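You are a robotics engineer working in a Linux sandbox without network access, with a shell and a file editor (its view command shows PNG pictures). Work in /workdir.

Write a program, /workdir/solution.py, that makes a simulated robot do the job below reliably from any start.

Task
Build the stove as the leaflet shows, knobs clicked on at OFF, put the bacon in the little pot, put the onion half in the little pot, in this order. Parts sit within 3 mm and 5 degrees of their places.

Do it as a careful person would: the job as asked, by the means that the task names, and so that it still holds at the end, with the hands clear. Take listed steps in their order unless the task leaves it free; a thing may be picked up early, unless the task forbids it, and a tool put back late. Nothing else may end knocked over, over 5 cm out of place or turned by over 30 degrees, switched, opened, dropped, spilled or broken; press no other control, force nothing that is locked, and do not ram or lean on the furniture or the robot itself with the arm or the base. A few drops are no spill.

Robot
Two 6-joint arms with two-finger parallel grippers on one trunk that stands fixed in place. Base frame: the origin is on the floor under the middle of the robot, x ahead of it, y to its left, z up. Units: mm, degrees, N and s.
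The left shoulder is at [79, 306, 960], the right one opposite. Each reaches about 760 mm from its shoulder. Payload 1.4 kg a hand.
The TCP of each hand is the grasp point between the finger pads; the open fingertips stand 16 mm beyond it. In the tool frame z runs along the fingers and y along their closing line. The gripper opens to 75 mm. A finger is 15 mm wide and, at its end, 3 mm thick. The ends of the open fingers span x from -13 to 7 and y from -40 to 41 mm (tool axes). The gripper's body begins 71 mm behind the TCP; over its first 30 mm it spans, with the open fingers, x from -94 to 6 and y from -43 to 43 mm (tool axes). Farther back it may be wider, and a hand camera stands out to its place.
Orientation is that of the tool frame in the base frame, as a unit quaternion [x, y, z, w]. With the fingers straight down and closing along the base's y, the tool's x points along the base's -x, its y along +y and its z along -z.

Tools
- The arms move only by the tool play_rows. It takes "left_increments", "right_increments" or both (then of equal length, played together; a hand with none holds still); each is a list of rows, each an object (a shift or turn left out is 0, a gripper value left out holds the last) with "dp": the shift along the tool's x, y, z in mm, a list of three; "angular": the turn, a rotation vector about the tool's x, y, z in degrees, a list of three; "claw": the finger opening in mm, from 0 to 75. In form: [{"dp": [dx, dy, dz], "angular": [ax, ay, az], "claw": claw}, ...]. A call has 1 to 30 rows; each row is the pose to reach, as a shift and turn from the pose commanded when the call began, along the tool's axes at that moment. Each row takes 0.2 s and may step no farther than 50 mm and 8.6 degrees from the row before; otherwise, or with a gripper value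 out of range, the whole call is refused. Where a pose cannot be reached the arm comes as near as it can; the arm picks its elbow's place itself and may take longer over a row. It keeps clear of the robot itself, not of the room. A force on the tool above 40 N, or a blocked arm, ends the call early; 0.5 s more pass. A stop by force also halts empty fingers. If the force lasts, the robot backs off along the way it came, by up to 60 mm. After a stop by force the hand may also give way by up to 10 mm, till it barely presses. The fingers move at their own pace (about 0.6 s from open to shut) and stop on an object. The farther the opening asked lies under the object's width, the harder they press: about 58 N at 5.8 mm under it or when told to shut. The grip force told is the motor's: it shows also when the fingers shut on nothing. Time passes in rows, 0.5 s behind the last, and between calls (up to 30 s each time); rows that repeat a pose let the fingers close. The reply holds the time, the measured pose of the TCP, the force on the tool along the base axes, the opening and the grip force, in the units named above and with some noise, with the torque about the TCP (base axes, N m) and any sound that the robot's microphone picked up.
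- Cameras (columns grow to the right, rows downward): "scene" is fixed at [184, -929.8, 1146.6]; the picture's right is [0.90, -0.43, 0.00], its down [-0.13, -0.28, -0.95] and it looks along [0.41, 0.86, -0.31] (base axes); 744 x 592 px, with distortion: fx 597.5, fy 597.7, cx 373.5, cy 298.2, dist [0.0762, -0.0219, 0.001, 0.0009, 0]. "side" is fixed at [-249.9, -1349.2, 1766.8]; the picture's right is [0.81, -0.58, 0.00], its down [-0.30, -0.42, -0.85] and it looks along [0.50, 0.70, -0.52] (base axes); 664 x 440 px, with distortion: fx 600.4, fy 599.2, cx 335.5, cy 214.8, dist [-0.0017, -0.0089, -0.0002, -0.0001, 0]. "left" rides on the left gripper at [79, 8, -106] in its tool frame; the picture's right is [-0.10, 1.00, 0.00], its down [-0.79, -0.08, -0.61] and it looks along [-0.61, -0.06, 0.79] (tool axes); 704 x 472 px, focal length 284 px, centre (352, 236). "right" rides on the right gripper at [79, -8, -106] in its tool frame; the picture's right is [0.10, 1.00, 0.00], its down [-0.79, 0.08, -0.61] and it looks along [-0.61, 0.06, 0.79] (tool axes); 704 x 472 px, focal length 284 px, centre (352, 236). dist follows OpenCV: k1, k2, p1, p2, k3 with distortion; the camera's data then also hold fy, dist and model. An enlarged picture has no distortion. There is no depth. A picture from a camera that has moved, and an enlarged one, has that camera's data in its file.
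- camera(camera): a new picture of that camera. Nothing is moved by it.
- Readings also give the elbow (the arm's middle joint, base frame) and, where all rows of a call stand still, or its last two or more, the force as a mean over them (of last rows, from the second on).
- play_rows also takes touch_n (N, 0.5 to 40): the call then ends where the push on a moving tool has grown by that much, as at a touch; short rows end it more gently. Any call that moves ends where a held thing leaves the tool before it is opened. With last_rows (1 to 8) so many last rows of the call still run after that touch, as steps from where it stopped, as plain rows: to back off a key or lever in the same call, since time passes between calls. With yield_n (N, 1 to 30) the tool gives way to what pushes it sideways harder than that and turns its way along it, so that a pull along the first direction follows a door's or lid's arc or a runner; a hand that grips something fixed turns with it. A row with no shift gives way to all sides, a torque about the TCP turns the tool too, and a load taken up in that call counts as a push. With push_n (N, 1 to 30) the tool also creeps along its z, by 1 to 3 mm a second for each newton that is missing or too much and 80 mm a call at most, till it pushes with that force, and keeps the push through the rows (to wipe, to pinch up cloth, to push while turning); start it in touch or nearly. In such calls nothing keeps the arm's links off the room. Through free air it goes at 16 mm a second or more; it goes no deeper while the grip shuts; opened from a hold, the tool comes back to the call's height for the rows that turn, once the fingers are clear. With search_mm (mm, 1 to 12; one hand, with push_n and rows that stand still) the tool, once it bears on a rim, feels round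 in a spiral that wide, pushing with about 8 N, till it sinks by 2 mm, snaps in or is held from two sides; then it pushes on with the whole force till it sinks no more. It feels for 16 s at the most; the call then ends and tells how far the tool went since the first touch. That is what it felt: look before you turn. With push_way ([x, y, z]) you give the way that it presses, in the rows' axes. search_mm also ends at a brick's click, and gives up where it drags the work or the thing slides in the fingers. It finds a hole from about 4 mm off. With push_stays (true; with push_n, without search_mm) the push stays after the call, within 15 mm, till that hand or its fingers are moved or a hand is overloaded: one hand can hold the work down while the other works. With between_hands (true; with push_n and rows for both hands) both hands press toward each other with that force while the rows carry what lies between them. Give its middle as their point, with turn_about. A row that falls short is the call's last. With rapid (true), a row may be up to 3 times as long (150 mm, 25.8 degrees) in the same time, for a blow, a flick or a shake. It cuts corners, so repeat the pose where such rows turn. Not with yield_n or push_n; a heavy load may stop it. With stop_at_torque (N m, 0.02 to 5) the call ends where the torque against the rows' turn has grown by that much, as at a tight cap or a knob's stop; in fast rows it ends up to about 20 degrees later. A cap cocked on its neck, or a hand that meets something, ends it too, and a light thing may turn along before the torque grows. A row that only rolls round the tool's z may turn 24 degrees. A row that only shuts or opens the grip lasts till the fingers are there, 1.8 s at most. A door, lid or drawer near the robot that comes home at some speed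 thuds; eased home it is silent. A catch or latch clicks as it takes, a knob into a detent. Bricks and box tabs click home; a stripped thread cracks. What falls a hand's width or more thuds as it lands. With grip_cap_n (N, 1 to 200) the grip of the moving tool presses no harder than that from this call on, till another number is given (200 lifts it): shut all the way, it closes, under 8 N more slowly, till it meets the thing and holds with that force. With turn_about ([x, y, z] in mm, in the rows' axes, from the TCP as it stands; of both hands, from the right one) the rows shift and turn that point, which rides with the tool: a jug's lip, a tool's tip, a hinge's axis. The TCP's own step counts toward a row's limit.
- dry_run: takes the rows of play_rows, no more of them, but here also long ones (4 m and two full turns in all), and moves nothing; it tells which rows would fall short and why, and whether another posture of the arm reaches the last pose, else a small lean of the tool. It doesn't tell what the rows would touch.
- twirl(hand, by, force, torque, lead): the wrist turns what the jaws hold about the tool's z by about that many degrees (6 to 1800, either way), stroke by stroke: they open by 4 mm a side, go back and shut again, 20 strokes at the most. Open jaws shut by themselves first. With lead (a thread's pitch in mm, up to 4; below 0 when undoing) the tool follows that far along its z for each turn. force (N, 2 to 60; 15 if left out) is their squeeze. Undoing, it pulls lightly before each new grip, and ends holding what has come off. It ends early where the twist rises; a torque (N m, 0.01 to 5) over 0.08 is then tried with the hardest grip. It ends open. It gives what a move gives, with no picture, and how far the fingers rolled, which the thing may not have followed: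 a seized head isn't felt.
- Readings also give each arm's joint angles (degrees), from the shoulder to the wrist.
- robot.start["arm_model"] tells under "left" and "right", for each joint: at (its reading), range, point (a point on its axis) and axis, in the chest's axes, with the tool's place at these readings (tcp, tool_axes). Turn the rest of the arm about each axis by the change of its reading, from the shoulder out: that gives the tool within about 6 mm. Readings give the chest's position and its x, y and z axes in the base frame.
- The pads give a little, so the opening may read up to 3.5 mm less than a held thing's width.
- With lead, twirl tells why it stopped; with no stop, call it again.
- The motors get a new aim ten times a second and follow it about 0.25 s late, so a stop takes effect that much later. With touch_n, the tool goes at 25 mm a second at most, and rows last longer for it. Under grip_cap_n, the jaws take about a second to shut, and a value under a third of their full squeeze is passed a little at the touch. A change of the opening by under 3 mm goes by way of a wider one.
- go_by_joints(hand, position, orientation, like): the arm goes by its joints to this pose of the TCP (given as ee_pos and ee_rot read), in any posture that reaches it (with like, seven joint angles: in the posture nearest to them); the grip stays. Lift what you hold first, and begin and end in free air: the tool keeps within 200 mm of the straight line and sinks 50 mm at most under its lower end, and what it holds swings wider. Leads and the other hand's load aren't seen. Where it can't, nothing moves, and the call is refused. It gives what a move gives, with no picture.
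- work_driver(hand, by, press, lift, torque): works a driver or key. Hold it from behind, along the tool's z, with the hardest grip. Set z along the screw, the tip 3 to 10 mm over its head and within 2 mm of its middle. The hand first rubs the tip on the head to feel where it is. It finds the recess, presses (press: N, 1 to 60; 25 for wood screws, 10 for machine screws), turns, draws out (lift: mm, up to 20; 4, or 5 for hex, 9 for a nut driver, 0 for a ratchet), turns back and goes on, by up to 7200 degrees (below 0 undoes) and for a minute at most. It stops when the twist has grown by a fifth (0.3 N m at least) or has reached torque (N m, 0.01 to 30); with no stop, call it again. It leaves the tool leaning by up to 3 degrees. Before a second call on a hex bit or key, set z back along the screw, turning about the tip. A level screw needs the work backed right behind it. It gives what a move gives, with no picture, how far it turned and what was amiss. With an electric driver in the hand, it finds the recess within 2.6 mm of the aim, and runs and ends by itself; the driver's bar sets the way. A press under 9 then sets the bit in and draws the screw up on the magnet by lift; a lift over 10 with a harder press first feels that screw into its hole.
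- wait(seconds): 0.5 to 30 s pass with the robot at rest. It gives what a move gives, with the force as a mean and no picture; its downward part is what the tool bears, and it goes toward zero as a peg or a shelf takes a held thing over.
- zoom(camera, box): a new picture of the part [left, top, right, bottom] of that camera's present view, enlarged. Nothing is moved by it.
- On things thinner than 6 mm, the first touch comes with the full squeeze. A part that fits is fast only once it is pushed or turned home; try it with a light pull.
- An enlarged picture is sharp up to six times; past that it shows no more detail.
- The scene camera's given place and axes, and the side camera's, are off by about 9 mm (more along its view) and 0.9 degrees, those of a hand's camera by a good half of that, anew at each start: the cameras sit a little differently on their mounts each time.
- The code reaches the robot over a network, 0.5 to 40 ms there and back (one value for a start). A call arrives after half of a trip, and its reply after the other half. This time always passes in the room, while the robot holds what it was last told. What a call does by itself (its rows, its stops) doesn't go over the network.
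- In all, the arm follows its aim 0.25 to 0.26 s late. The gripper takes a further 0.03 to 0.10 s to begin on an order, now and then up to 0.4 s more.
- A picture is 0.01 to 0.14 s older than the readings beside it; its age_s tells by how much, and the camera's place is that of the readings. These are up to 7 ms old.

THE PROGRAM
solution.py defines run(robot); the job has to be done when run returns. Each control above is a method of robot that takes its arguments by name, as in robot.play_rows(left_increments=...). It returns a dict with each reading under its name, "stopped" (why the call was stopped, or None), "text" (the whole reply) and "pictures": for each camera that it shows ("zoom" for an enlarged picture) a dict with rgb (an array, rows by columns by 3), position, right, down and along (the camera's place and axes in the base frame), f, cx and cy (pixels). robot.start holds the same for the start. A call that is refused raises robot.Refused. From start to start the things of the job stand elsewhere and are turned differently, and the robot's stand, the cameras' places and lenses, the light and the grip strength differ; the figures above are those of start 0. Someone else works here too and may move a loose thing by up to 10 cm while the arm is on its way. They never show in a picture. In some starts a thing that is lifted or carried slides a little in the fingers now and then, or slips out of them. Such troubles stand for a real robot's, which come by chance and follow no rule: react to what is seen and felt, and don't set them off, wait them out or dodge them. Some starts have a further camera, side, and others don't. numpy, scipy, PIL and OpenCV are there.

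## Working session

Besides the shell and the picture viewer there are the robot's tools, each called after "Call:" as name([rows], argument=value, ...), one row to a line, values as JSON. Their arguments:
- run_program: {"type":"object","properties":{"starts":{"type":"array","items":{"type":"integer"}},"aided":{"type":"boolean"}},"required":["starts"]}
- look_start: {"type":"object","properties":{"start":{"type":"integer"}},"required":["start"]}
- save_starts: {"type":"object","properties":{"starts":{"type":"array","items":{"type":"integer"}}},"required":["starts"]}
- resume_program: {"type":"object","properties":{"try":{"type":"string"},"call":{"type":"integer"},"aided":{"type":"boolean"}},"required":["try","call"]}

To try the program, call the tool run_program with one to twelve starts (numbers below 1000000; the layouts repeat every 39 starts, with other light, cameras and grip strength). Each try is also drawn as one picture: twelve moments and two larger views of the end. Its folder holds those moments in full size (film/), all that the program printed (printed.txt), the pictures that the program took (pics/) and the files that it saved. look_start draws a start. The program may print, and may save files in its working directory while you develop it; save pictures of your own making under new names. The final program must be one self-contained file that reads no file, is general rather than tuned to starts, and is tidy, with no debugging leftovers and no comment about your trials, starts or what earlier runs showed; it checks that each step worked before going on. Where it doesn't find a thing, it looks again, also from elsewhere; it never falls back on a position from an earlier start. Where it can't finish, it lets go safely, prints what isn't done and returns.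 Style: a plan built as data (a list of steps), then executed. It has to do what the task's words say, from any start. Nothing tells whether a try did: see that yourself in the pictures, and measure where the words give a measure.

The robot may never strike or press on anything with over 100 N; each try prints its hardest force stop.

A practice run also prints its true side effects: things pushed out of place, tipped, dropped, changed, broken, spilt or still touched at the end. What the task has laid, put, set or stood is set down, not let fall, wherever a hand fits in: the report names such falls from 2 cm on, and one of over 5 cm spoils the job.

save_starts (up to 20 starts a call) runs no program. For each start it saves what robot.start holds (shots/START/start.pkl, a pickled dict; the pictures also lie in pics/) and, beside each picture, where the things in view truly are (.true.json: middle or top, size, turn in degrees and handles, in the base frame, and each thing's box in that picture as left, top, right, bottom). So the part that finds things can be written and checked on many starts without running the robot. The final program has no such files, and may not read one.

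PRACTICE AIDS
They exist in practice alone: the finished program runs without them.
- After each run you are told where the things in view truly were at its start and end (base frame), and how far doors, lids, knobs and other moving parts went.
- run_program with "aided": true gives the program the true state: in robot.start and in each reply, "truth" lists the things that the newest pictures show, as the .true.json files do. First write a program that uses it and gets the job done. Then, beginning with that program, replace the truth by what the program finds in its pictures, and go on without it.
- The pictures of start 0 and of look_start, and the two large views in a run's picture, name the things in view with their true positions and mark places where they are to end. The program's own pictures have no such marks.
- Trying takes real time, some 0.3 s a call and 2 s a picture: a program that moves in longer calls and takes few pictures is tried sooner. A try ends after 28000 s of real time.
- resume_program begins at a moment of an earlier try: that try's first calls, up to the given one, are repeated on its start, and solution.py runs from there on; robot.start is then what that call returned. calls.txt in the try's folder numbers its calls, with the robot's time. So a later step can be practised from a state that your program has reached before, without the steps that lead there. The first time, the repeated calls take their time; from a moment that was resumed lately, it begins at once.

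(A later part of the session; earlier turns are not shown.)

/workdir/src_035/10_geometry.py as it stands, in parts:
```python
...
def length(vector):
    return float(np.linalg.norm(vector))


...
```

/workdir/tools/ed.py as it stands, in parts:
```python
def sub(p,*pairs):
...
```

```bash
cd /workdir; ls; wc -l src/*; diff -r src src_035 | head -250
```

```text
dev
final_036.py
pics
runs
shots
solution.py
src
src_032
src_034
src_035
start0
tools
view
    13 src/00_head.py
    95 src/10_geometry.py
   134 src/20_shapes_core.py
   168 src/25_things.py
   185 src/30_vision_core.py
    94 src/35_colours.py
    79 src/40_kinematics.py
    60 src/45_gripper.py
   334 src/50_arm.py
   152 src/55_scene.py
   171 src/60_seeing.py
   132 src/70_planning.py
   518 src/80_actions.py
    33 src/90_run.py
  2168 total
diff -r src/70_planning.py src_035/70_planning.py
7c7
< DROPS, LONGEST_FALL = ((4, 0), (9, 1), (14, 3), (18, 7), (25, 26), (32, 32), (39, 40)), 40
---
> DROPS, LONGEST_FALL = ((4, 0), (9, 1), (14, 3), (18, 7), (25, 26), (32, 32), (39, 40)), 42
diff -r src/80_actions.py src_035/80_actions.py
317,319d316
<         depths, near = ((aim + 2, aim + 6), 1.2) if entry else ((1, 4), 1.8)
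<         if arm.held.kind.name in FOOD:
<             depths, near = ((aim - 3, aim + 1, aim + 5), 2.5) if entry else (depths, 5.0)
321c318
<         for depth in depths:
---
>         for depth in (aim + 2, aim + 6) if entry else (1, 4):
326c323
<             if misses[-1][2] < near:
---
>             if misses[-1][2] < (5.0 if arm.held.kind.name in FOOD else 1.2 if entry else 1.8):
340,341c337,338
<     def target_of(self, leg):
<         """The pose at which the held part is aimed.
---
>     def allowance(self, arm, landing):
>         """How far off its landing the held part has to be aimed.
343,344c340,341
<         The pot is aimed against its overshoot, and against what it was off after the same hold before.
<         Food may end a little off its landing, if that keeps the hand off the pot.
---
>         Food is let go a little higher if the hand would touch the pot. The pot is aimed against its overshoot,
>         and against what it was off after the same hold before.
346,348c343,349
<         arm, thing, landing = leg.arm, leg.arm.held, self.scene.stove @ leg.landing
<         if leg.final and thing.kind is POT:
<             tool = landing @ inverse(arm.grip)
---
>         thing, tool = arm.held, landing @ inverse(arm.grip)
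>         if thing.kind.name in FOOD:
>             heights = np.arange(5)
>             tools = np.array([shift(z=height - 2) @ tool for height in heights])
>             costs = crowding(self.scene.blocks(thing), tools, arm.width + 2 * FINGER_GAP) + 1.5 * heights
>             return heights[np.argmin(costs)] * UP
>         if thing.kind is POT:
351,359c352,353
<             return shift(*-ahead * np.interp(180 - lean_of(tool), *POT_OVERSHOOT) - 0.6 * sum(before)) @ landing
<         if leg.final and thing.kind.name in FOOD:
<             tool, middle = landing @ leg.hold, UP * thing.kind.height / 2
<             slid = carry(tool @ arm.grip, middle) - carry(landing, middle)
<             offs = np.array([height * UP + share * slid for height in range(5) for share in (0, 0.5, 1)])
<             tools = np.array([shift(*off - slid) @ tool for off in offs])
<             costs = crowding(self.scene.blocks(thing), shift(z=-1) @ tools, arm.width + 2 * FINGER_GAP)
<             return tools[np.argmin(costs + offs ** 2 @ [0.3, 0.3, 0.5])] @ arm.grip
<         return landing
---
>             return -ahead * np.interp(180 - lean_of(tool), *POT_OVERSHOOT) - 0.6 * sum(before)
>         return np.zeros(3)
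372,373c366,367
<             aside = outward @ probe - 0.6 * miss * [1, 1, 0]
<             miss = self.lower(arm, shift(*aside) @ self.target_of(leg), leg.entry)
---
>             landing, aside = scene.stove @ leg.landing, outward @ probe - 0.6 * miss * [1, 1, 0]
>             miss = self.lower(arm, shift(*aside + leg.final * self.allowance(arm, landing)) @ landing, leg.entry)
393c387
<     def check(self, arm, thing, landing, leeway=None):
---
>     def check(self, arm, thing, landing, least_leeway=1.8):
399c393
<         leeway = leeway or min((1.8 if kind is POT else 2.2) + 0.2 * len(thing.misses), 2.7)
---
>         leeway = np.clip((1.8 if kind is POT else 2.2) + 0.2 * len(thing.misses), least_leeway, 2.7)
409c403
<                 misfit = max(max(length(off[:2]), abs(off[5]) / 1.6) / leeway, abs(off[2]) / 2.7, length(off[3:5]) / 3.5)
---
>                 misfit = max(length(off[:2]) / leeway, abs(off[2]) / 2.7, length(off[3:5]) / 3.5, abs(off[5]) / 3.8)
442c436
<         self.check(self.working, self.scene.loose[-1], landing, 2.75)
---
>         self.check(self.working, self.scene.loose[-1], landing, 2.3)
```

```bash
cd /workdir; cat src/80_actions.py
```

```text
# ---------------------------------------------------------------- doing the work

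# Stances of a hand: azimuth (outward) and distance from its shoulder, height, tilt and twist.
PARKED = (35, 250, 1000, 0, 0)
LOOKOUTS = ((12, 225, 1000, -8, 0), (12, 380, 1020, 3, 0), (-35, 400, 1020, 5, 0), (-35, 235, 1000, -8, 0))
MORE_LOOKOUTS = ((28, 300, 990, -5, -25), (-10, 310, 960, -5, 0), (-55, 330, 980, 0, 20))
FAST, STEADY, SLOW = 45, 18, 7
TRIES = 9

# Blur makes a part look smaller, and so farther away: by this share of its distance for each mm that a pixel spans.
SEEMING_DEPTH = 0.0055

# The pot is measured mostly by its rim, which looks so many mm nearer and higher than it is.
POT_SEEMS_NEARER, POT_SEEMS_HIGHER = 1.65, 2.0

# The wrist springs back as the pot's weight comes off it: tilts of the hand, and how far (mm) the pot ends ahead.
POT_OVERSHOOT = (0, 32, 52), (0.3, 1.8, -0.6)

# Where a part is aimed, outward and sideways of its place, each time that it has not found its guide.
PROBES = ((0, 0, 0), (0, 0, 0), (-1.8, 0, 0), (1.8, 0, 0), (0, 1.8, 0), (0, -1.8, 0))


class Builder:
    """Looks at the table and moves the parts, one arm at a time."""

    def __init__(self, robot):
        self.calibration = Calibration()
        self.arms = [Arm(robot, hand, self.calibration) for hand in SIDES]
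        self.scene = Scene(self.calibration)
        self.working, self.aim, self.last_seen, self.stove_lost = self.arms[0], None, None, False
        self.ruled_out, self.given_up, self.begun, self.troubled = [], [], None, False

    # -- moving

    def travel(self, arm, goal, **options):
        """Lift the hand, take it over whatever stands in its way, and bring it down to a pose."""
        self.use(arm)
        start, points, routes = arm.tool, hand_points(OPEN), []
        if arm.held:
            underside = np.vstack([circle(arm.held.kind.radius, 0, 24), circle(arm.held.kind.radius / 2, 0)])
            points = np.vstack([points, np.c_[carry(arm.grip, underside), np.zeros(len(underside))]])
        blocks = self.scene.blocks(arm.held)
        for height in max(start[2, 3] + 15, goal[2, 3]) + np.arange(0, 200, 15):
            up, down = arm.straight(start, 0, height - start[2, 3]), arm.straight(goal, height - goal[2, 3], 0)
            across = np.array([arm.pose_of(joints) for joints in np.linspace(up[-1], down[0], 30)])
            crowded = ((25 - gaps(blocks, across, points, enough=25.0).min(1)) ** 2).sum()
            routes.append((crowded + height / 3, up, down))
            if crowded < 5:
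                break
        _, up, down = min(routes, key=lambda route: route[0])
        arm.trim = np.zeros(6)
        arm.glide((up[1:], STEADY), (down[:1], FAST), (down[1:], STEADY), **options)

    def stand(self, arm, azimuth, distance, height, *more):
        """Take the open hand to a stance, or as much higher as it takes to keep clear."""
        if not self.scene.boards:
            self.use(arm)
            return arm.glide(([arm.stance(azimuth, distance, height, *more)], FAST), rest=2)
        tools = np.array([arm.pose_of(arm.stance(azimuth, distance, height + up, *more)) for up in range(0, 106, 15)])
        free = gaps(self.scene.blocks(), tools, hand_points(OPEN), enough=20.0).min(0)
        return self.travel(arm, tools[np.argmax(free)], rest=2, claw=OPEN)

    def use(self, arm):
        """Make room for this arm by parking the other one."""
        if self.working is not arm:
            self.stand(self.working, *PARKED)
        self.working = arm

    # -- looking

    def look_round(self, arm, stances):
        views = []
        for stance in stances:
            self.stand(arm, *stance)
            views.append(arm.look())
        return views

    def look_down(self, arm, point, height, short=15, tilt=5, twist=0, size=None):
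        """A view from a hand at that height above a point, and short of it."""
        way = (point - shoulder(arm.side))[:2]
        azimuth, distance = arm.side * heading(way) - twist / 5, max(length(way) - short, 235)
        self.stand(arm, azimuth, distance, point[2] + height, tilt, twist, point)
        return arm.look(point, size)

    def sight_stove(self, view):
        """Correct the calibration by the stove as the view shows it; give the fit."""
        fit = fit_stove(self.scene, view)
        debug_note("   stove", fit.score, fit.count, difference(fit.frame, self.scene.stove))  #DBG
        if fit.score > GOOD_FIT:
            self.calibration.absorb(view, fit)
        return fit

    def track_stove(self, view):
        """Sight the stove while at work on it. If it is in plain view but does not fit, it has been moved."""
        fit = self.sight_stove(view)
        if fit.count > 250 and fit.score < NO_FIT:
            self.stove_lost = True
            raise Trouble("the stove is not where it was")

    def regain_stove(self):
        """Look for the stove round its last place."""
        self.calibration.put_stove(self.scene.stove)
        self.calibrate(self.working, [])
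        if self.calibration.covariance[0, 0] > 50 ** 2:
            self.use(next(arm for arm in self.arms if arm is not self.working))
            raise Trouble("the stove does not show")
        self.stove_lost = False

    def discover_stove(self, arm):
        """Look round for the stove, wherever it stands; give the views."""
        views, found = [], []
        for stances in (LOOKOUTS, MORE_LOOKOUTS):
            views += self.look_round(arm, stances)
            found += [(find_stove(view), view) for view in views[len(found):]]
            fit, view = max(found, key=lambda pair: (pair[0].score - 0.3) * pair[0].count)
            if fit.score > GOOD_FIT and fit.count > 300:
                self.calibration.put_stove(fit.frame)
                self.calibration.absorb(view, fit)
                return views
        raise Trouble(f"the {arm.hand} camera does not show the stove")

    def calibrate(self, arm, views):
        """Look at the stove from three sides, and take in the other views of it as well; give all views."""
        close = []
        for how in ((190, 60, 10, 0), (140, 70, 10, 35), (140, 120, 25, -35)):
            close.append(self.look_down(arm, self.scene.stove[:3, 3], *how))
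            self.sight_stove(close[-1])
        for view in views:
            self.calibration.moved(arm.side, math.inf)
            self.sight_stove(arm.place(view))
        return views + close

    def survey(self):
        """Find the stove, the boards and the parts."""
        for arm in self.arms:
            arm.anchor(arm.stance(*PARKED))
        self.scene.loose = []
        left, right = self.arms
        views = self.calibrate(left, self.discover_stove(left))
        views += self.calibrate(right, self.look_round(right, LOOKOUTS))
        boards = []
        for arm in self.arms:
            fit = find_board(self.scene, [view.arm.place(view) for view in views], arm.side)
            if fit.score < POOR_FIT:
                views += self.look_round(arm, MORE_LOOKOUTS)
                fit = find_board(self.scene, views, arm.side)
            boards.append(fit.frame)
            debug_note("board", fit.score, fit.frame[:3, 3] - self.scene.stove[:3, 3])  #DBG
        self.scene.boards = boards
        self.take_stock(views)
        self.search(MORE_LOOKOUTS)
        debug_note("survey", self.calibration.state[:4], [(t.kind.name, t.frame[:3, 3]) for t in self.scene.loose])  #DBG
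        return True

    def examine(self, kinds, place):
        """Go and look whether a part of these kinds lies at a place; give the score and the part."""
        arm = min(self.arms, key=lambda arm: length(place - shoulder(arm.side)) - 60 * (arm is self.working))
        view = self.look_down(arm, place, 115, size=2 * kinds[0].radius + 80)
        score, thing = identify(self.scene, [view], kinds, place, closely=True)
        debug_fit("examine", view, thing.kind, Fit(thing.frame, score, 0, None), pose(None, place), [])  #DBG
        return score * (length((thing.frame[:3, 3] - place)[:2]) < 32), thing

    def take_stock(self, views):
        """Search the views for all parts whose places are not known, and look closely at what is in doubt."""
        def times_in(records, thing):
            return sum(name == thing.kind.name and length(there - thing.frame[:3, 3]) < 25 for name, there in records)

        def worth(candidate):
            match, score, thing = candidate
            return match + 2 * score - 0.45 * times_in(self.given_up, thing) - 9 * times_in(self.ruled_out, thing)

        scene = self.scene
        for kinds, _ in PARTS:
            name = kinds[0].name
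            for candidate in sorted(find_parts(scene, views, kinds) if scene.lacking(name) else (), key=worth)[::-1]:
                match, score, thing = candidate
                place = thing.frame[:3, 3]
                if not scene.lacking(name) or scene.taken(thing.kind, thing.frame) or worth(candidate) < 0.8:
                    continue
                if score < (GOOD_FIT if match > 0.7 else GOOD_FIT + 0.1):
                    score, thing = self.examine(kinds, place)
                if score > GOOD_FIT and not scene.taken(thing.kind, thing.frame):
                    scene.loose.append(thing)
                else:
                    self.ruled_out.append((name, place))

    def search(self, *rounds):
        """While parts are lacking, look for them: where one was last seen, then from the rounds of stances."""
        place, self.last_seen = self.last_seen, None
        if place is not None and self.scene.lacking():
            self.take_stock([self.look_down(self.working, place, 190, short) for short in (70, -30)])
        for stances, arm in itertools.product(rounds, sorted(self.arms, key=lambda arm: arm is not self.working)):
            if self.scene.lacking():
                self.take_stock(self.look_round(arm, stances))
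        self.ruled_out = []

    def forget(self, thing):
        """Count a part as lacking, to be looked for round its last place."""
        self.scene.loose.remove(thing)
        self.given_up.append((thing.kind.name, thing.frame[:3, 3]))
        self.last_seen, self.aim = self.scene.grounded(thing.frame[None, :2, 3])[0], None

    def inspect(self, arm, thing):
        """Measure a loose part from close by."""
        kind, scene, place = thing.kind, self.scene, thing.frame[:3, 3]
        view = arm.look(carry(thing.frame, UP * kind.height / 2), 2 * kind.radius + 60)
        others = [(STOVE, scene.stove), *scene.bodies(thing)]
        fit = fit_part(scene, [view], kind, [thing.frame, *scene.rests(kind, place, yaw_of(thing.frame))], 12, others)
        if fit.score < GOOD_FIT + 0.15:
            free = fit_near(view, kind, thing.frame, spread(4, 5), others, [thing.frame], 25)
            turned = fit_any_turn(scene, [view], kind, place, 25, others)
            fit = fit_askew(view, kind, best_fit([fit, turned, free._replace(score=free.score - 0.06)]), others)
        for other in ways_of_lying(kind):
            if other is not thing.kind and fit.score < GOOD_FIT + 0.15:
                turned = fit_askew(view, other, fit_any_turn(scene, [view], other, place, 25, others), others)
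                kind, fit = (other, turned) if turned.score > fit.score + 0.03 else (kind, fit)
        if kind is POT:
            fit = fit_handles([view], fit, others, thing.frame)
        debug_fit("inspect", view, kind, fit, thing.frame, others)  #DBG
        if fit.score < GOOD_FIT:
            self.forget(thing)
            raise Trouble(f"the {kind.name} is not where it was")
        flat = pose(rot_z(yaw_of(fit.frame)), fit.frame[:3, 3])
        thing.kind, thing.frame = kind, flat if lean_of(fit.frame) < 2 else fit.frame

    def measure_grip(self, view):
        """Find how the held part sits in the hand."""
        arm = view.arm
        fit = fit_in_hand(view, arm.held.kind, arm.tool, arm.grip)
        debug_fit("in hand", view, arm.held.kind, fit, arm.tool @ arm.grip, [], arm.tool)  #DBG
        if fit.score < GOOD_FIT:
            raise Trouble(f"the {arm.held.kind.name} does not show in the hand as it was taken")
        arm.grip = inverse(arm.tool) @ fit.frame

    def measure_seat(self, view, thing, landing):
        """Measure a part that should sit at landing; give how far it is off, or None if it does not show there."""
        kind, scene = thing.kind, self.scene
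        place, others = scene.stove @ landing, [(STOVE, scene.stove), *scene.bodies(thing)]
        tries = [place @ pose(rot_z(yaw)) for yaw in ((0, -8, 8) if kind.period else (0,))]
        fit = fit_near(view, kind, place, spread(2.5, (3, 3, 4)), others, tries, 15)
        if kind is POT:
            fit = fit_handles([view], fit, others)
        debug_fit("check", view, kind, fit, place, others, scene.stove)  #DBG
        if fit.score < GOOD_FIT:
            return None
        sight = fit.frame[:3, 3] - view.frame[:3, 3]
        error = sight * length(sight) / view.f * SEEMING_DEPTH
        if kind is POT:
            level, sunk = sight * [1, 1, 0], place[2, 3] + POT_SEEMS_HIGHER - fit.frame[2, 3]
            error = level * sunk / -sight[2] - POT_SEEMS_NEARER * unit(level)
        thing.frame = shift(*-error) @ fit.frame
        off = difference(inverse(scene.stove) @ thing.frame, landing)
        return np.r_[off[:5], wrap(off[5], kind.period) if kind.period else 0.0]

    # -- handling

    def approach(self, things, step):
        """Bring a hand over the part that is easiest to take to its place, and plan its carry from a close look."""
        seen = None
        for inertia in (3, 3, 7, 12, 18):
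            legs = [(plan_leg(self.scene, self.arms, thing, goals_of(self.scene, step, thing.kind), inertia), thing)
                    for thing in things]
            leg, thing = min(legs, key=lambda pair: pair[0].cost)
            debug_note(" leg", thing.kind.name, leg.arm.hand, leg.cost, "tilt", 180 - lean_of(leg.hold), "final", leg.final, leg.arm.joints_for(thing.frame @ leg.hold), leg.arm.joints_for(self.scene.stove @ leg.landing @ leg.hold))  #DBG
            if leg.cost > UNSAFE_COST:
                self.forget(thing)
                raise Trouble(f"the {thing.kind.name} cannot be carried to its place from where it seems to be")
            things, self.aim = [thing], thing.frame @ leg.hold
            hover = shift(z=HOVER) @ self.aim
            off = difference(hover, leg.arm.tool)
            if seen is leg.arm and length(off[:3]) < 25 and length(off[3:]) < 25:
                return thing, leg
            roomy = gaps(ROBOT_BLOCKS, hover[None], hand_points(OPEN)).min() > 8
            self.travel(leg.arm, hover, claw=OPEN if roomy else leg.width + 2 * FINGER_GAP)
            self.inspect(leg.arm, thing)
            seen = leg.arm
        raise Trouble(f"no hold on the {thing.kind.name} was found")

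    def take(self, thing, leg):
        """Close the fingers on a part. A flat one is taken as deep as can be, as little of it meets the pads."""
        arm, kind, tool = leg.arm, thing.kind, thing.frame @ leg.hold
        claw = opening(self.scene.blocks(thing), tool, leg.width)
        tool = shift(z=-1.0 if kind.height < 20 else 0.0) @ tool
        way = arm.straight(tool, 30, 0, way_in(tool))
        arm.glide((way[:1], STEADY), (way[1:], SLOW), claw=claw, grip_cap_n=FIRM)
        for corrections in range(3):
            miss = difference(arm.tool, tool)
            debug_note("   take miss", miss)  #DBG
            if length(miss[:2]) < 1.8 and abs(miss[2] - 0.2) < 1.4 or miss[2] > 6 and corrections:
                break
            arm.correct(arm.aimed(np.zeros(3), tool[:3, 3]))
        miss = difference(arm.tool, tool)
        if max(length(miss[:2]), abs(miss[2])) > 4.8:
            raise Trouble(f"the fingers did not get round the {kind.name}")
        arm.play([arm.order], claw=0, grip_cap_n=kind.squeeze)
        debug_note("   gripped", arm.width, leg.width, arm.reply[arm.hand + "_finger_force"], difference(arm.tool, tool))  #DBG
        if not 0.78 * leg.width < arm.width < leg.width + 4.5:
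            raise Trouble(f"the fingers did not close on the {kind.name}")
        arm.held, arm.grip, arm.heard = thing, inverse(arm.tool) @ thing.frame, ""
        arm.grip[1, 3] = inverse(leg.hold)[1, 3]

    def lower(self, arm, landing, entry):
        """Line the held part up over its guide and let it down; give how far it stays off its landing."""
        aim, shoulder_only = max(entry - 2.5, 0), np.eye(6)[1]
        first = arm.nearly(shift(z=aim) @ landing @ inverse(arm.grip))
        rise = shoulder_only / jacobian(arm.side, first, landing[:3, 3])[2, 1]
        arm.glide(([first + rise * (entry - aim + 7 if entry else 12)], SLOW))
        for _ in range(4):
            first = arm.aimed(arm.grip[:3, 3], landing[:3, 3] + aim * UP)
            debug_note("   line up", first - arm.joints)  #DBG
            if np.abs(first - arm.joints)[3:].max() < 0.2:
                break
            arm.correct(np.where(shoulder_only, arm.joints, first))
        first = np.where(shoulder_only, first, arm.joints)
        if not entry:
            arm.correct(first + 6 * rise)
        depths, near = ((aim + 2, aim + 6), 1.2) if entry else ((1, 4), 1.8)
        if arm.held.kind.name in FOOD:
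            depths, near = ((aim - 3, aim + 1, aim + 5), 2.5) if entry else (depths, 5.0)
        misses = []
        for depth in depths:
            way = arm.straight(arm.pose_of(first), 0, -depth) if aim > 5 else [first, first - rise * depth]
            arm.glide((way[-1:] if misses else way, 0.6 * SLOW))
            misses.append(difference(arm.tool @ arm.grip, landing))
            debug_note("   lowered", misses[-1], arm.reply[arm.hand + "_wrist_force"])  #DBG
            if misses[-1][2] < near:
                break
        return np.r_[misses[0][:2], misses[-1][2]]

    def press(self, arm):
        """Push the held knob down, harder and harder, till it clicks."""
        seated = arm.joints
        for push in (6, 9, 11):
            if "snap" not in arm.heard:
                arm.follow([seated], push=push)
                debug_note("   push", push, difference(arm.tool, arm.pose_of(seated)), arm.reply[arm.hand + "_wrist_force"])  #DBG
        if "snap" not in arm.heard:
            raise Trouble("the knob did not click")

    def target_of(self, leg):
        """The pose at which the held part is aimed.

        The pot is aimed against its overshoot, and against what it was off after the same hold before.
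        Food may end a little off its landing, if that keeps the hand off the pot.
        """
        arm, thing, landing = leg.arm, leg.arm.held, self.scene.stove @ leg.landing
        if leg.final and thing.kind is POT:
            tool = landing @ inverse(arm.grip)
            before = [off for hand, off in thing.misses if length(difference(hand, tool)[3:]) < 14 and length(off) < 6]
            ahead = unit((tool[:3, 2] - tool[:3, 0]) * [1, 1, 0])
            return shift(*-ahead * np.interp(180 - lean_of(tool), *POT_OVERSHOOT) - 0.6 * sum(before)) @ landing
        if leg.final and thing.kind.name in FOOD:
            tool, middle = landing @ leg.hold, UP * thing.kind.height / 2
            slid = carry(tool @ arm.grip, middle) - carry(landing, middle)
            offs = np.array([height * UP + share * slid for height in range(5) for share in (0, 0.5, 1)])
            tools = np.array([shift(*off - slid) @ tool for off in offs])
            costs = crowding(self.scene.blocks(thing), shift(z=-1) @ tools, arm.width + 2 * FINGER_GAP)
            return tools[np.argmin(costs + offs ** 2 @ [0.3, 0.3, 0.5])] @ arm.grip
        return landing

    def set_down(self, leg):
        """Carry the held part to its landing and let it go there."""
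        arm, scene, kind = leg.arm, self.scene, leg.arm.held.kind
        self.aim = scene.stove @ leg.landing @ leg.hold
        self.travel(arm, scene.stove @ leg.landing @ shift(z=leg.entry + 22) @ inverse(arm.grip))
        miss, outward = np.zeros(3), rot_z(heading(self.aim[:3, 3] - shoulder(arm.side)))
        probes = PROBES if leg.entry else PROBES[:1] * 3
        for number, probe in enumerate(probes, 1):
            view = arm.look()
            self.measure_grip(view)
            self.track_stove(view)
            aside = outward @ probe - 0.6 * miss * [1, 1, 0]
            miss = self.lower(arm, shift(*aside) @ self.target_of(leg), leg.entry)
            on_guide = miss[2] > max(3.0, leg.entry / 2) and leg.entry > 0
            off_centre = length((aside + miss)[:2]) > 1.3 and kind is POT and leg.final
            if miss[2] < 7 and (number == len(probes) or not (on_guide or off_centre)):
                break
            arm.glide((arm.straight(arm.tool, 0, leg.entry + 22 - miss[2]), STEADY))
        else:
            raise Trouble(f"the {kind.name} does not go down on its place")
        if kind is KNOB and leg.final:
            self.press(arm)
        self.let_go(arm, leg.entry)

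    def let_go(self, arm, entry=0.0):
        """Relax the arm, open the fingers and draw them back."""
        thing, arm.held, arm.trim = arm.held, None, np.zeros(6)
        arm.follow([arm.joints], rest=0)
        thing.frame, thing.let_go_by = arm.tool @ arm.grip, arm.tool
        arm.play([arm.order], claw=opening(self.scene.blocks(thing), arm.tool, arm.width + 1.5))
        arm.glide((arm.straight(arm.tool, 0, 20), SLOW), (arm.straight(arm.tool, 35, entry + HOVER), STEADY))

    def check(self, arm, thing, landing, leeway=None):
        """Look at a part on the stove, from up to three sides; if it sits as it should, count it as built in.

        At first only a very good seat will do, since the measuring has its errors too.
        """
        scene, kind, offs = self.scene, thing.kind, []
        leeway = leeway or min((1.8 if kind is POT else 2.2) + 0.2 * len(thing.misses), 2.7)
        for twist in (0, 35, -35):
            if twist or kind is POT:
                view = self.look_down(arm, (scene.stove @ landing)[:3, 3], 140, 40, 5, twist, 300)
            else:
                view = arm.look()
            self.track_stove(view)
            if (off := self.measure_seat(view, thing, landing)) is not None:
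                offs.append(off)
                off = np.mean(offs[-2:], 0)
                misfit = max(max(length(off[:2]), abs(off[5]) / 1.6) / leeway, abs(off[2]) / 2.7, length(off[3:5]) / 3.5)
                if kind is KNOB or misfit < (0.7 if len(offs) == 1 and twist >= 0 else 1):
                    return scene.build_in(thing, nudged(landing, off * [1, 1, 0, 0, 0, 1]))
                if len(offs) > 1 and misfit > 1.5:
                    break
        thing.misses.append((thing.let_go_by, (thing.frame - scene.stove @ landing)[:3, 3] * [1, 1, 0]))
        raise Trouble(f"the {kind.name} does not sit right")

    def check_food(self, arm, thing, landing):
        """Look into the pot for a piece of food. If it does not show there, it may show nowhere else either."""
        scene, kinds = self.scene, ways_of_lying(thing.kind)
        for twist in (0, 35, -35):
            view = self.look_down(arm, (scene.stove @ landing)[:3, 3], 140, 0, 5, twist, 300)
            self.sight_stove(view)
            place = scene.grounded((scene.stove @ landing)[None, :2, 3])[0]
            score, seen = identify(scene, [view], kinds, place, True, thing)
            debug_fit("check", view, seen.kind, Fit(seen.frame, score, 0, None), scene.stove @ landing, [])  #DBG
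            if score > POOR_FIT and length((seen.frame - scene.stove @ scene.pot.frame)[:2, 3]) < POT_FLOOR_RADIUS:
                thing.kind = seen.kind
                return scene.build_in(thing, inverse(scene.stove) @ seen.frame)
        self.forget(thing)
        self.search(LOOKOUTS)
        if not scene.lacking(thing.kind.name):
            raise Trouble(f"the {thing.kind.name} lies outside the pot")
        return scene.built.append(Thing(thing.kind, landing))

    def check_again(self, step):
        """Look whether the part of an earlier step still sits right; if not, it counts as loose again."""
        thing = next(thing for thing in self.scene.built if thing.kind.name == step.name)
        seats = [step.seat @ pose(rot_z(yaw)) for yaw in range(0, 360, thing.kind.period)]
        landing = min(seats, key=lambda seat: length(difference(seat, thing.frame)))
        self.scene.built.remove(thing)
        self.scene.loose.append(Thing(thing.kind, self.scene.stove @ thing.frame))
        self.check(self.working, self.scene.loose[-1], landing, 2.75)

    def put_back(self, arm):
        """Set the held part down where it was taken."""
        arm.glide((arm.straight(arm.tool, 0, 15), SLOW))
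        self.travel(arm, shift(z=25) @ arm.held.frame @ inverse(arm.grip))
        self.lower(arm, arm.held.frame, 0.0)
        self.let_go(arm)

    def recover(self):
        """After trouble: put back what the hand still holds, draw the hand back and give it a fresh order."""
        arm = self.working
        if self.aim is not None:
            arm.shunned.append(self.aim)
        self.aim = None
        for _ in range(3):
            try:
                if arm.held and arm.width >= 2:
                    self.put_back(arm)
            except Trouble as trouble:
                print(trouble)
        if arm.held:
            arm.held.frame = arm.tool @ arm.grip
            self.forget(arm.held)
        arm.held, arm.trim = None, np.zeros(6)
        arm.play([arm.order], claw=min(arm.width + 10, OPEN))
        arm.glide((arm.straight(arm.tool, 0, 45), STEADY))
        arm.anchor(arm.motors)

    def persist(self, action, *arguments):
        """Repeat an action till it tells whether it has worked, and recover from each trouble on the way."""
        for _ in range(TRIES):
            try:
                if self.troubled:
                    self.recover()
                    self.troubled = False
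                if (outcome := action(*arguments)) is not None:
                    return outcome
            except Trouble as trouble:
                print(trouble)
                debug_note("TROUBLE", trouble)  #DBG
                self.troubled = True
        return False

    def work_on(self, step):
        """Take a step of the plan one carry further; tell whether it is done, or None while it goes on."""
        scene = self.scene
        debug_note("STEP", step.words, time.time() - DBG["t0"])  #DBG
        if step.again and any(thing.kind.name == step.name for thing in scene.built):
            self.check_again(step)
            return True
        if self.stove_lost:
            self.regain_stove()
        if self.last_seen is not None or not any(loose.kind.name == step.name for loose in scene.loose):
            self.search(LOOKOUTS, MORE_LOOKOUTS)
        things = [loose for loose in scene.loose if loose.kind.name == step.name]
        if not things:
            return False
        begun = [loose for loose in things if loose is self.begun or loose.frame[2, 3] > scene.table + 40]
        thing, leg = self.approach(begun or things, step)
        self.begun = thing
        self.take(thing, leg)
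        self.set_down(leg)
        if leg.final:
            self.aim = None
            leg.arm.play([leg.arm.order], claw=OPEN)
            (self.check_food if step.seat is None else self.check)(leg.arm, thing, leg.landing)
            return True
        thing.frame = pose(rot_z(yaw_of(thing.frame)), scene.grounded(thing.frame[None, :2, 3])[0])
        return None

    def retire(self):
        """Park the working arm."""
        self.use(None)
        return True
```

```bash
cd /workdir/tools && python - <<'E'
from ed import sub
sub('80_actions.py',
("""                misfit = max(max(length(off[:2]), abs(off[5]) / 1.6) / leeway, abs(off[2]) / 2.7, length(off[3:5]) / 3.5)
""","""                aside = max(length(off[:2]), abs(off[5]) / 1.6)
                misfit = max(aside / leeway, abs(off[2]) / 2.7, length(off[3:5]) / 3.5)
"""))
E
cd /workdir; python tools/build.py; cat src/90_run.py; cat src/70_planning.py
```

```text
2225 lines
# ---------------------------------------------------------------- the plan

# seat is the part's pose on the stove (None: in the pot); entry is how high above it the part meets its guide.
# A step marked again looks at a part that is in its place already, and sets it anew only if it has shifted.
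Step = namedtuple("Step", "words name seat entry again", defaults=(False,))

PLAN = [
    Step("click the left knob on at OFF", KNOB.name, shift(*STEMS[0], 3.3), 12.7),
    Step("click the right knob on at OFF", KNOB.name, shift(*STEMS[1], 3.3), 12.7),
    Step("put an alloy base on the left tube", BASE.name, shift(*BURNERS[0], 5.0), 14.2),
    Step("put an alloy base on the right tube", BASE.name, shift(*BURNERS[1], 5.0), 14.2),
    Step("put a brass ring on the left base", RING.name, shift(*BURNERS[0], 16.6), 6.6),
    Step("put a brass ring on the right base", RING.name, shift(*BURNERS[1], 16.6), 6.6),
    Step("put a black cover on the left ring", COVER.name, shift(*BURNERS[0], 23.8), 4.5),
    Step("put a black cover on the right ring", COVER.name, shift(*BURNERS[1], 23.8), 4.5),
    Step("put a pan support round the left burner", SUPPORT.name, shift(*BURNERS[0], 0.0), 4.9),
    Step("put a pan support round the right burner", SUPPORT.name, shift(*BURNERS[1], 0.0), 4.9),
    Step("put the little pot on the right support", POT.name, shift(*BURNERS[1], 49.9), 0.0),
    Step("put the bacon in the little pot", BACON.name, None, 0.0),
    Step("put the onion half in the little pot", ONION.name, None, 0.0),
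    Step("see that the little pot still sits right", POT.name, shift(*BURNERS[1], 49.9), 0.0, True),
]


def run(robot):
    robot = debug_start(robot)  #DBG
    builder, done = Builder(robot), 0
    if builder.persist(builder.survey):
        while done < len(PLAN) and builder.persist(builder.work_on, PLAN[done]):
            done += 1
    builder.persist(builder.retire)
    for step in PLAN[done:]:
        print("not done:", step.words)
# ---------------------------------------------------------------- choosing holds and routes

HOVER, FINGER_GAP = 50.0, 4.0
RELAY_COST, UNSAFE_COST = 9.0, 70.0

# Heights above the pot's floor at which food may be let go where the hand does not fit in, with their costs.
DROPS, LONGEST_FALL = ((4, 0), (9, 1), (14, 3), (18, 7), (25, 26), (32, 32), (39, 40)), 40

# A place for a part: its pose on the stove, the turns that are as good, how high above it the part meets its
# guide, and its cost.
Goal = namedtuple("Goal", "seat turns entry cost")

# One carry. hold is the tool's pose on the part, landing the part's pose on the stove when it is set down.
Leg = namedtuple("Leg", "cost arm hold width landing entry final")


def crowding(blocks, tools, width):
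    """The cost of each tool pose from how near the hand comes to obstacles."""
    free = gaps(blocks, tools, hand_points(width), enough=10.0)
    return (1.5 * np.maximum(3 - free, 0) ** 2 + (10 - free) / 10).sum(0)


def opening(blocks, tool, width):
    """How far to open the fingers round a part, so that they have room on both their sides."""
    least = crowding(blocks, tool[None], width + 2 * FINGER_GAP)
    for gap in (10.0, 8.0, 6.0, 5.0):
        if crowding(blocks, tool[None], width + 3 * gap) < least + 1:
            return min(width + 2 * gap, OPEN)
    return width + 2 * FINGER_GAP


def way_in(tools):
    """The steepest direction along the pads, from which the fingers come down round a part."""
    return unit(UP - tools[..., :3, 1] * tools[..., 2:3, 1])


def posture_costs(arm, tools):
    """The cost of each tool pose from how awkward it is for the arm; endless if out of reach."""
    joints, raised = arm.joints_for(tools), arm.joints_for(shift(z=0.6 * HOVER) @ tools)
    elbow, sway, roll = (joints[..., k] - arm.offsets[k] for k in (2, 4, 5))
    costs = (np.maximum(62 - elbow, elbow - 130).clip(0) / 14) ** 2 + ((sway - 90) / 30) ** 2 + (roll / 70) ** 2
    for failed in arm.shunned:
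        near = np.linalg.norm(tools[:, :3, 3] - failed[:3, 3], axis=1) < 30
        costs += 8 * near * np.exp(6 * ((tools[:, :3, :3] * failed[:3, :3]).sum((1, 2)) - 3))
    lacking = np.maximum(4 - arm.spare(joints), 1 - arm.spare(raised)).clip(0)
    return np.where((arm.spare(joints) > 0) & (lacking < 9), costs + 5 * lacking, np.inf)


def hold_costs(arms, kind, frame, turns, blocks):
    """The cost of each hold on a part that stands at frame and is turned, by turn, arm, azimuth and variant."""
    tools, allowed = frame @ kind.holds.poses, np.isfinite(kind.holds.costs)
    wanted = np.any([np.roll(allowed, angle // AZIMUTHS.step, 0) for angle in turns], 0)
    costs = np.full((len(arms), *wanted.shape), np.inf)
    costs[:, wanted] = [posture_costs(arm, tools[wanted]) for arm in arms]
    for width in np.unique(kind.holds.widths) if blocks else ():
        chosen = (costs.min(0) < 25) & (kind.holds.widths == width)
        near, opened = tools[chosen], width + 2 * FINGER_GAP
        near[:, :3, 3] += 30 * way_in(near)
        costs[:, chosen] += np.maximum(crowding(blocks, tools[chosen], opened), crowding(ROBOT_BLOCKS, near, opened))
        costs[:, ~chosen & (kind.holds.widths == width)] = np.inf
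    return np.array([np.roll(costs, -angle // AZIMUTHS.step, 1) for angle in turns])


def leant(kind, place, lean):
    """The pose of a part that touches down at a place with its top leant towards the robot."""
    rotation = rot_y(-lean)
    height = kind.radius * rotation[2, 0] + kind.height / 2 * rotation[2, 2]
    return pose(rotation, place + height * UP) @ shift(z=-kind.height / 2)


def plan_leg(scene, arms, thing, goals, inertia):
    """The next carry on a part's cheapest way to one of its goals.

    Where no hand can take it there in one hold, it is first set down where it can be taken anew.
    inertia is the cost of a hold that lies far from where its arm is now.
    """
    kind, blocks = thing.kind, scene.blocks(thing)
    take = hold_costs(arms, kind, thing.frame, [0], blocks)[0] + kind.holds.costs
    take += [inertia * np.minimum(np.abs(arm.joints_for(thing.frame @ kind.holds.poses) - arm.joints).sum(-1) / 90, 1)
             for arm in arms]

    def cheapest(costs, goal, final):
        which, arm, azimuth, variant = np.unravel_index(np.argmin(costs), costs.shape)
        return Leg(costs.min(), arms[arm], kind.holds.poses[azimuth, variant], kind.holds.widths[variant],
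                   goal.seat @ pose(rot_z(goal.turns[which])), goal.entry, final)

    legs, finish = [], np.full_like(take, np.inf)
    for goal in sorted(goals, key=lambda goal: goal.cost):
        if goal.cost < finish.min() + 4:
            put = 2 * hold_costs(arms, kind, scene.stove @ goal.seat, goal.turns, blocks) + goal.cost
            legs.append(cheapest(take + put, goal, True))
            finish = np.minimum(finish, put.min(0) + kind.holds.costs)

    def relay(spot, lean, obstacles):
        seat, turns = leant(kind, spot, lean), range(0, 360 if lean else kind.period or 360, 10)
        there = hold_costs(arms, kind, shift(*spot), turns, obstacles)
        onward = (there + finish).min((1, 2, 3), keepdims=True) + RELAY_COST + lean
        there = hold_costs(arms, kind, seat, turns, obstacles) if lean else there
        return cheapest(take + there + onward, Goal(inverse(scene.stove) @ seat, turns, 0.0, 0.0), False)

    for lean in (0, 20):
        if min(leg.cost for leg in legs) > take.min() + finish.min() + RELAY_COST + lean:
            bounds = sorted(((relay(spot, lean, []).cost, *spot) for spot in scene.free_spots(thing)))
            for bound, *spot in bounds[:25]:
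                if bound + 2 < min(leg.cost for leg in legs):
                    legs.append(relay(np.array(spot), lean, blocks))
    return min(legs, key=lambda leg: leg.cost)


def goals_in_pot(scene, kind):
    """Places in the pot for a piece of food, with room left for another; low, level and far ones cost least."""
    floor = carry(scene.stove @ scene.pot.frame, POT_FLOOR * UP)
    inside = [(other, frame[:3, 3]) for other, frame in scene.things(*scene.loose) if other.name in FOOD]
    places = np.vstack([circle(POT_FLOOR_RADIUS - kind.radius - 4, 0), circle(19, 0)[:12 * bool(inside)]])
    goals = []
    for place, (drop, fall_cost), lean in itertools.product(places, DROPS, (0, 18, 36)):
        touch = max((other.radius + kind.radius + 1 - length((there - floor - place)[:2]) for other, there in inside),
                    default=0)
        cost = max(touch, 0) ** 2 / 2 if inside else 1 - place[0] / length(place)
        seat = inverse(scene.stove) @ leant(kind, floor + place + drop * UP, lean)
        fall = carry(seat, UP * kind.height / 2)[2] - kind.height / 2 - scene.pot.frame[2, 3] - POT_FLOOR
        if fall < LONGEST_FALL:
            goals.append(Goal(seat, ALL_ROUND, POT.height - POT_FLOOR - drop, cost + fall_cost + lean / 2.5))
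    return goals


def goals_of(scene, step, kind):
    if step.seat is None:
        return goals_in_pot(scene, kind)
    return [Goal(step.seat, range(0, 360, kind.period or 10), step.entry, 0.0)]
```

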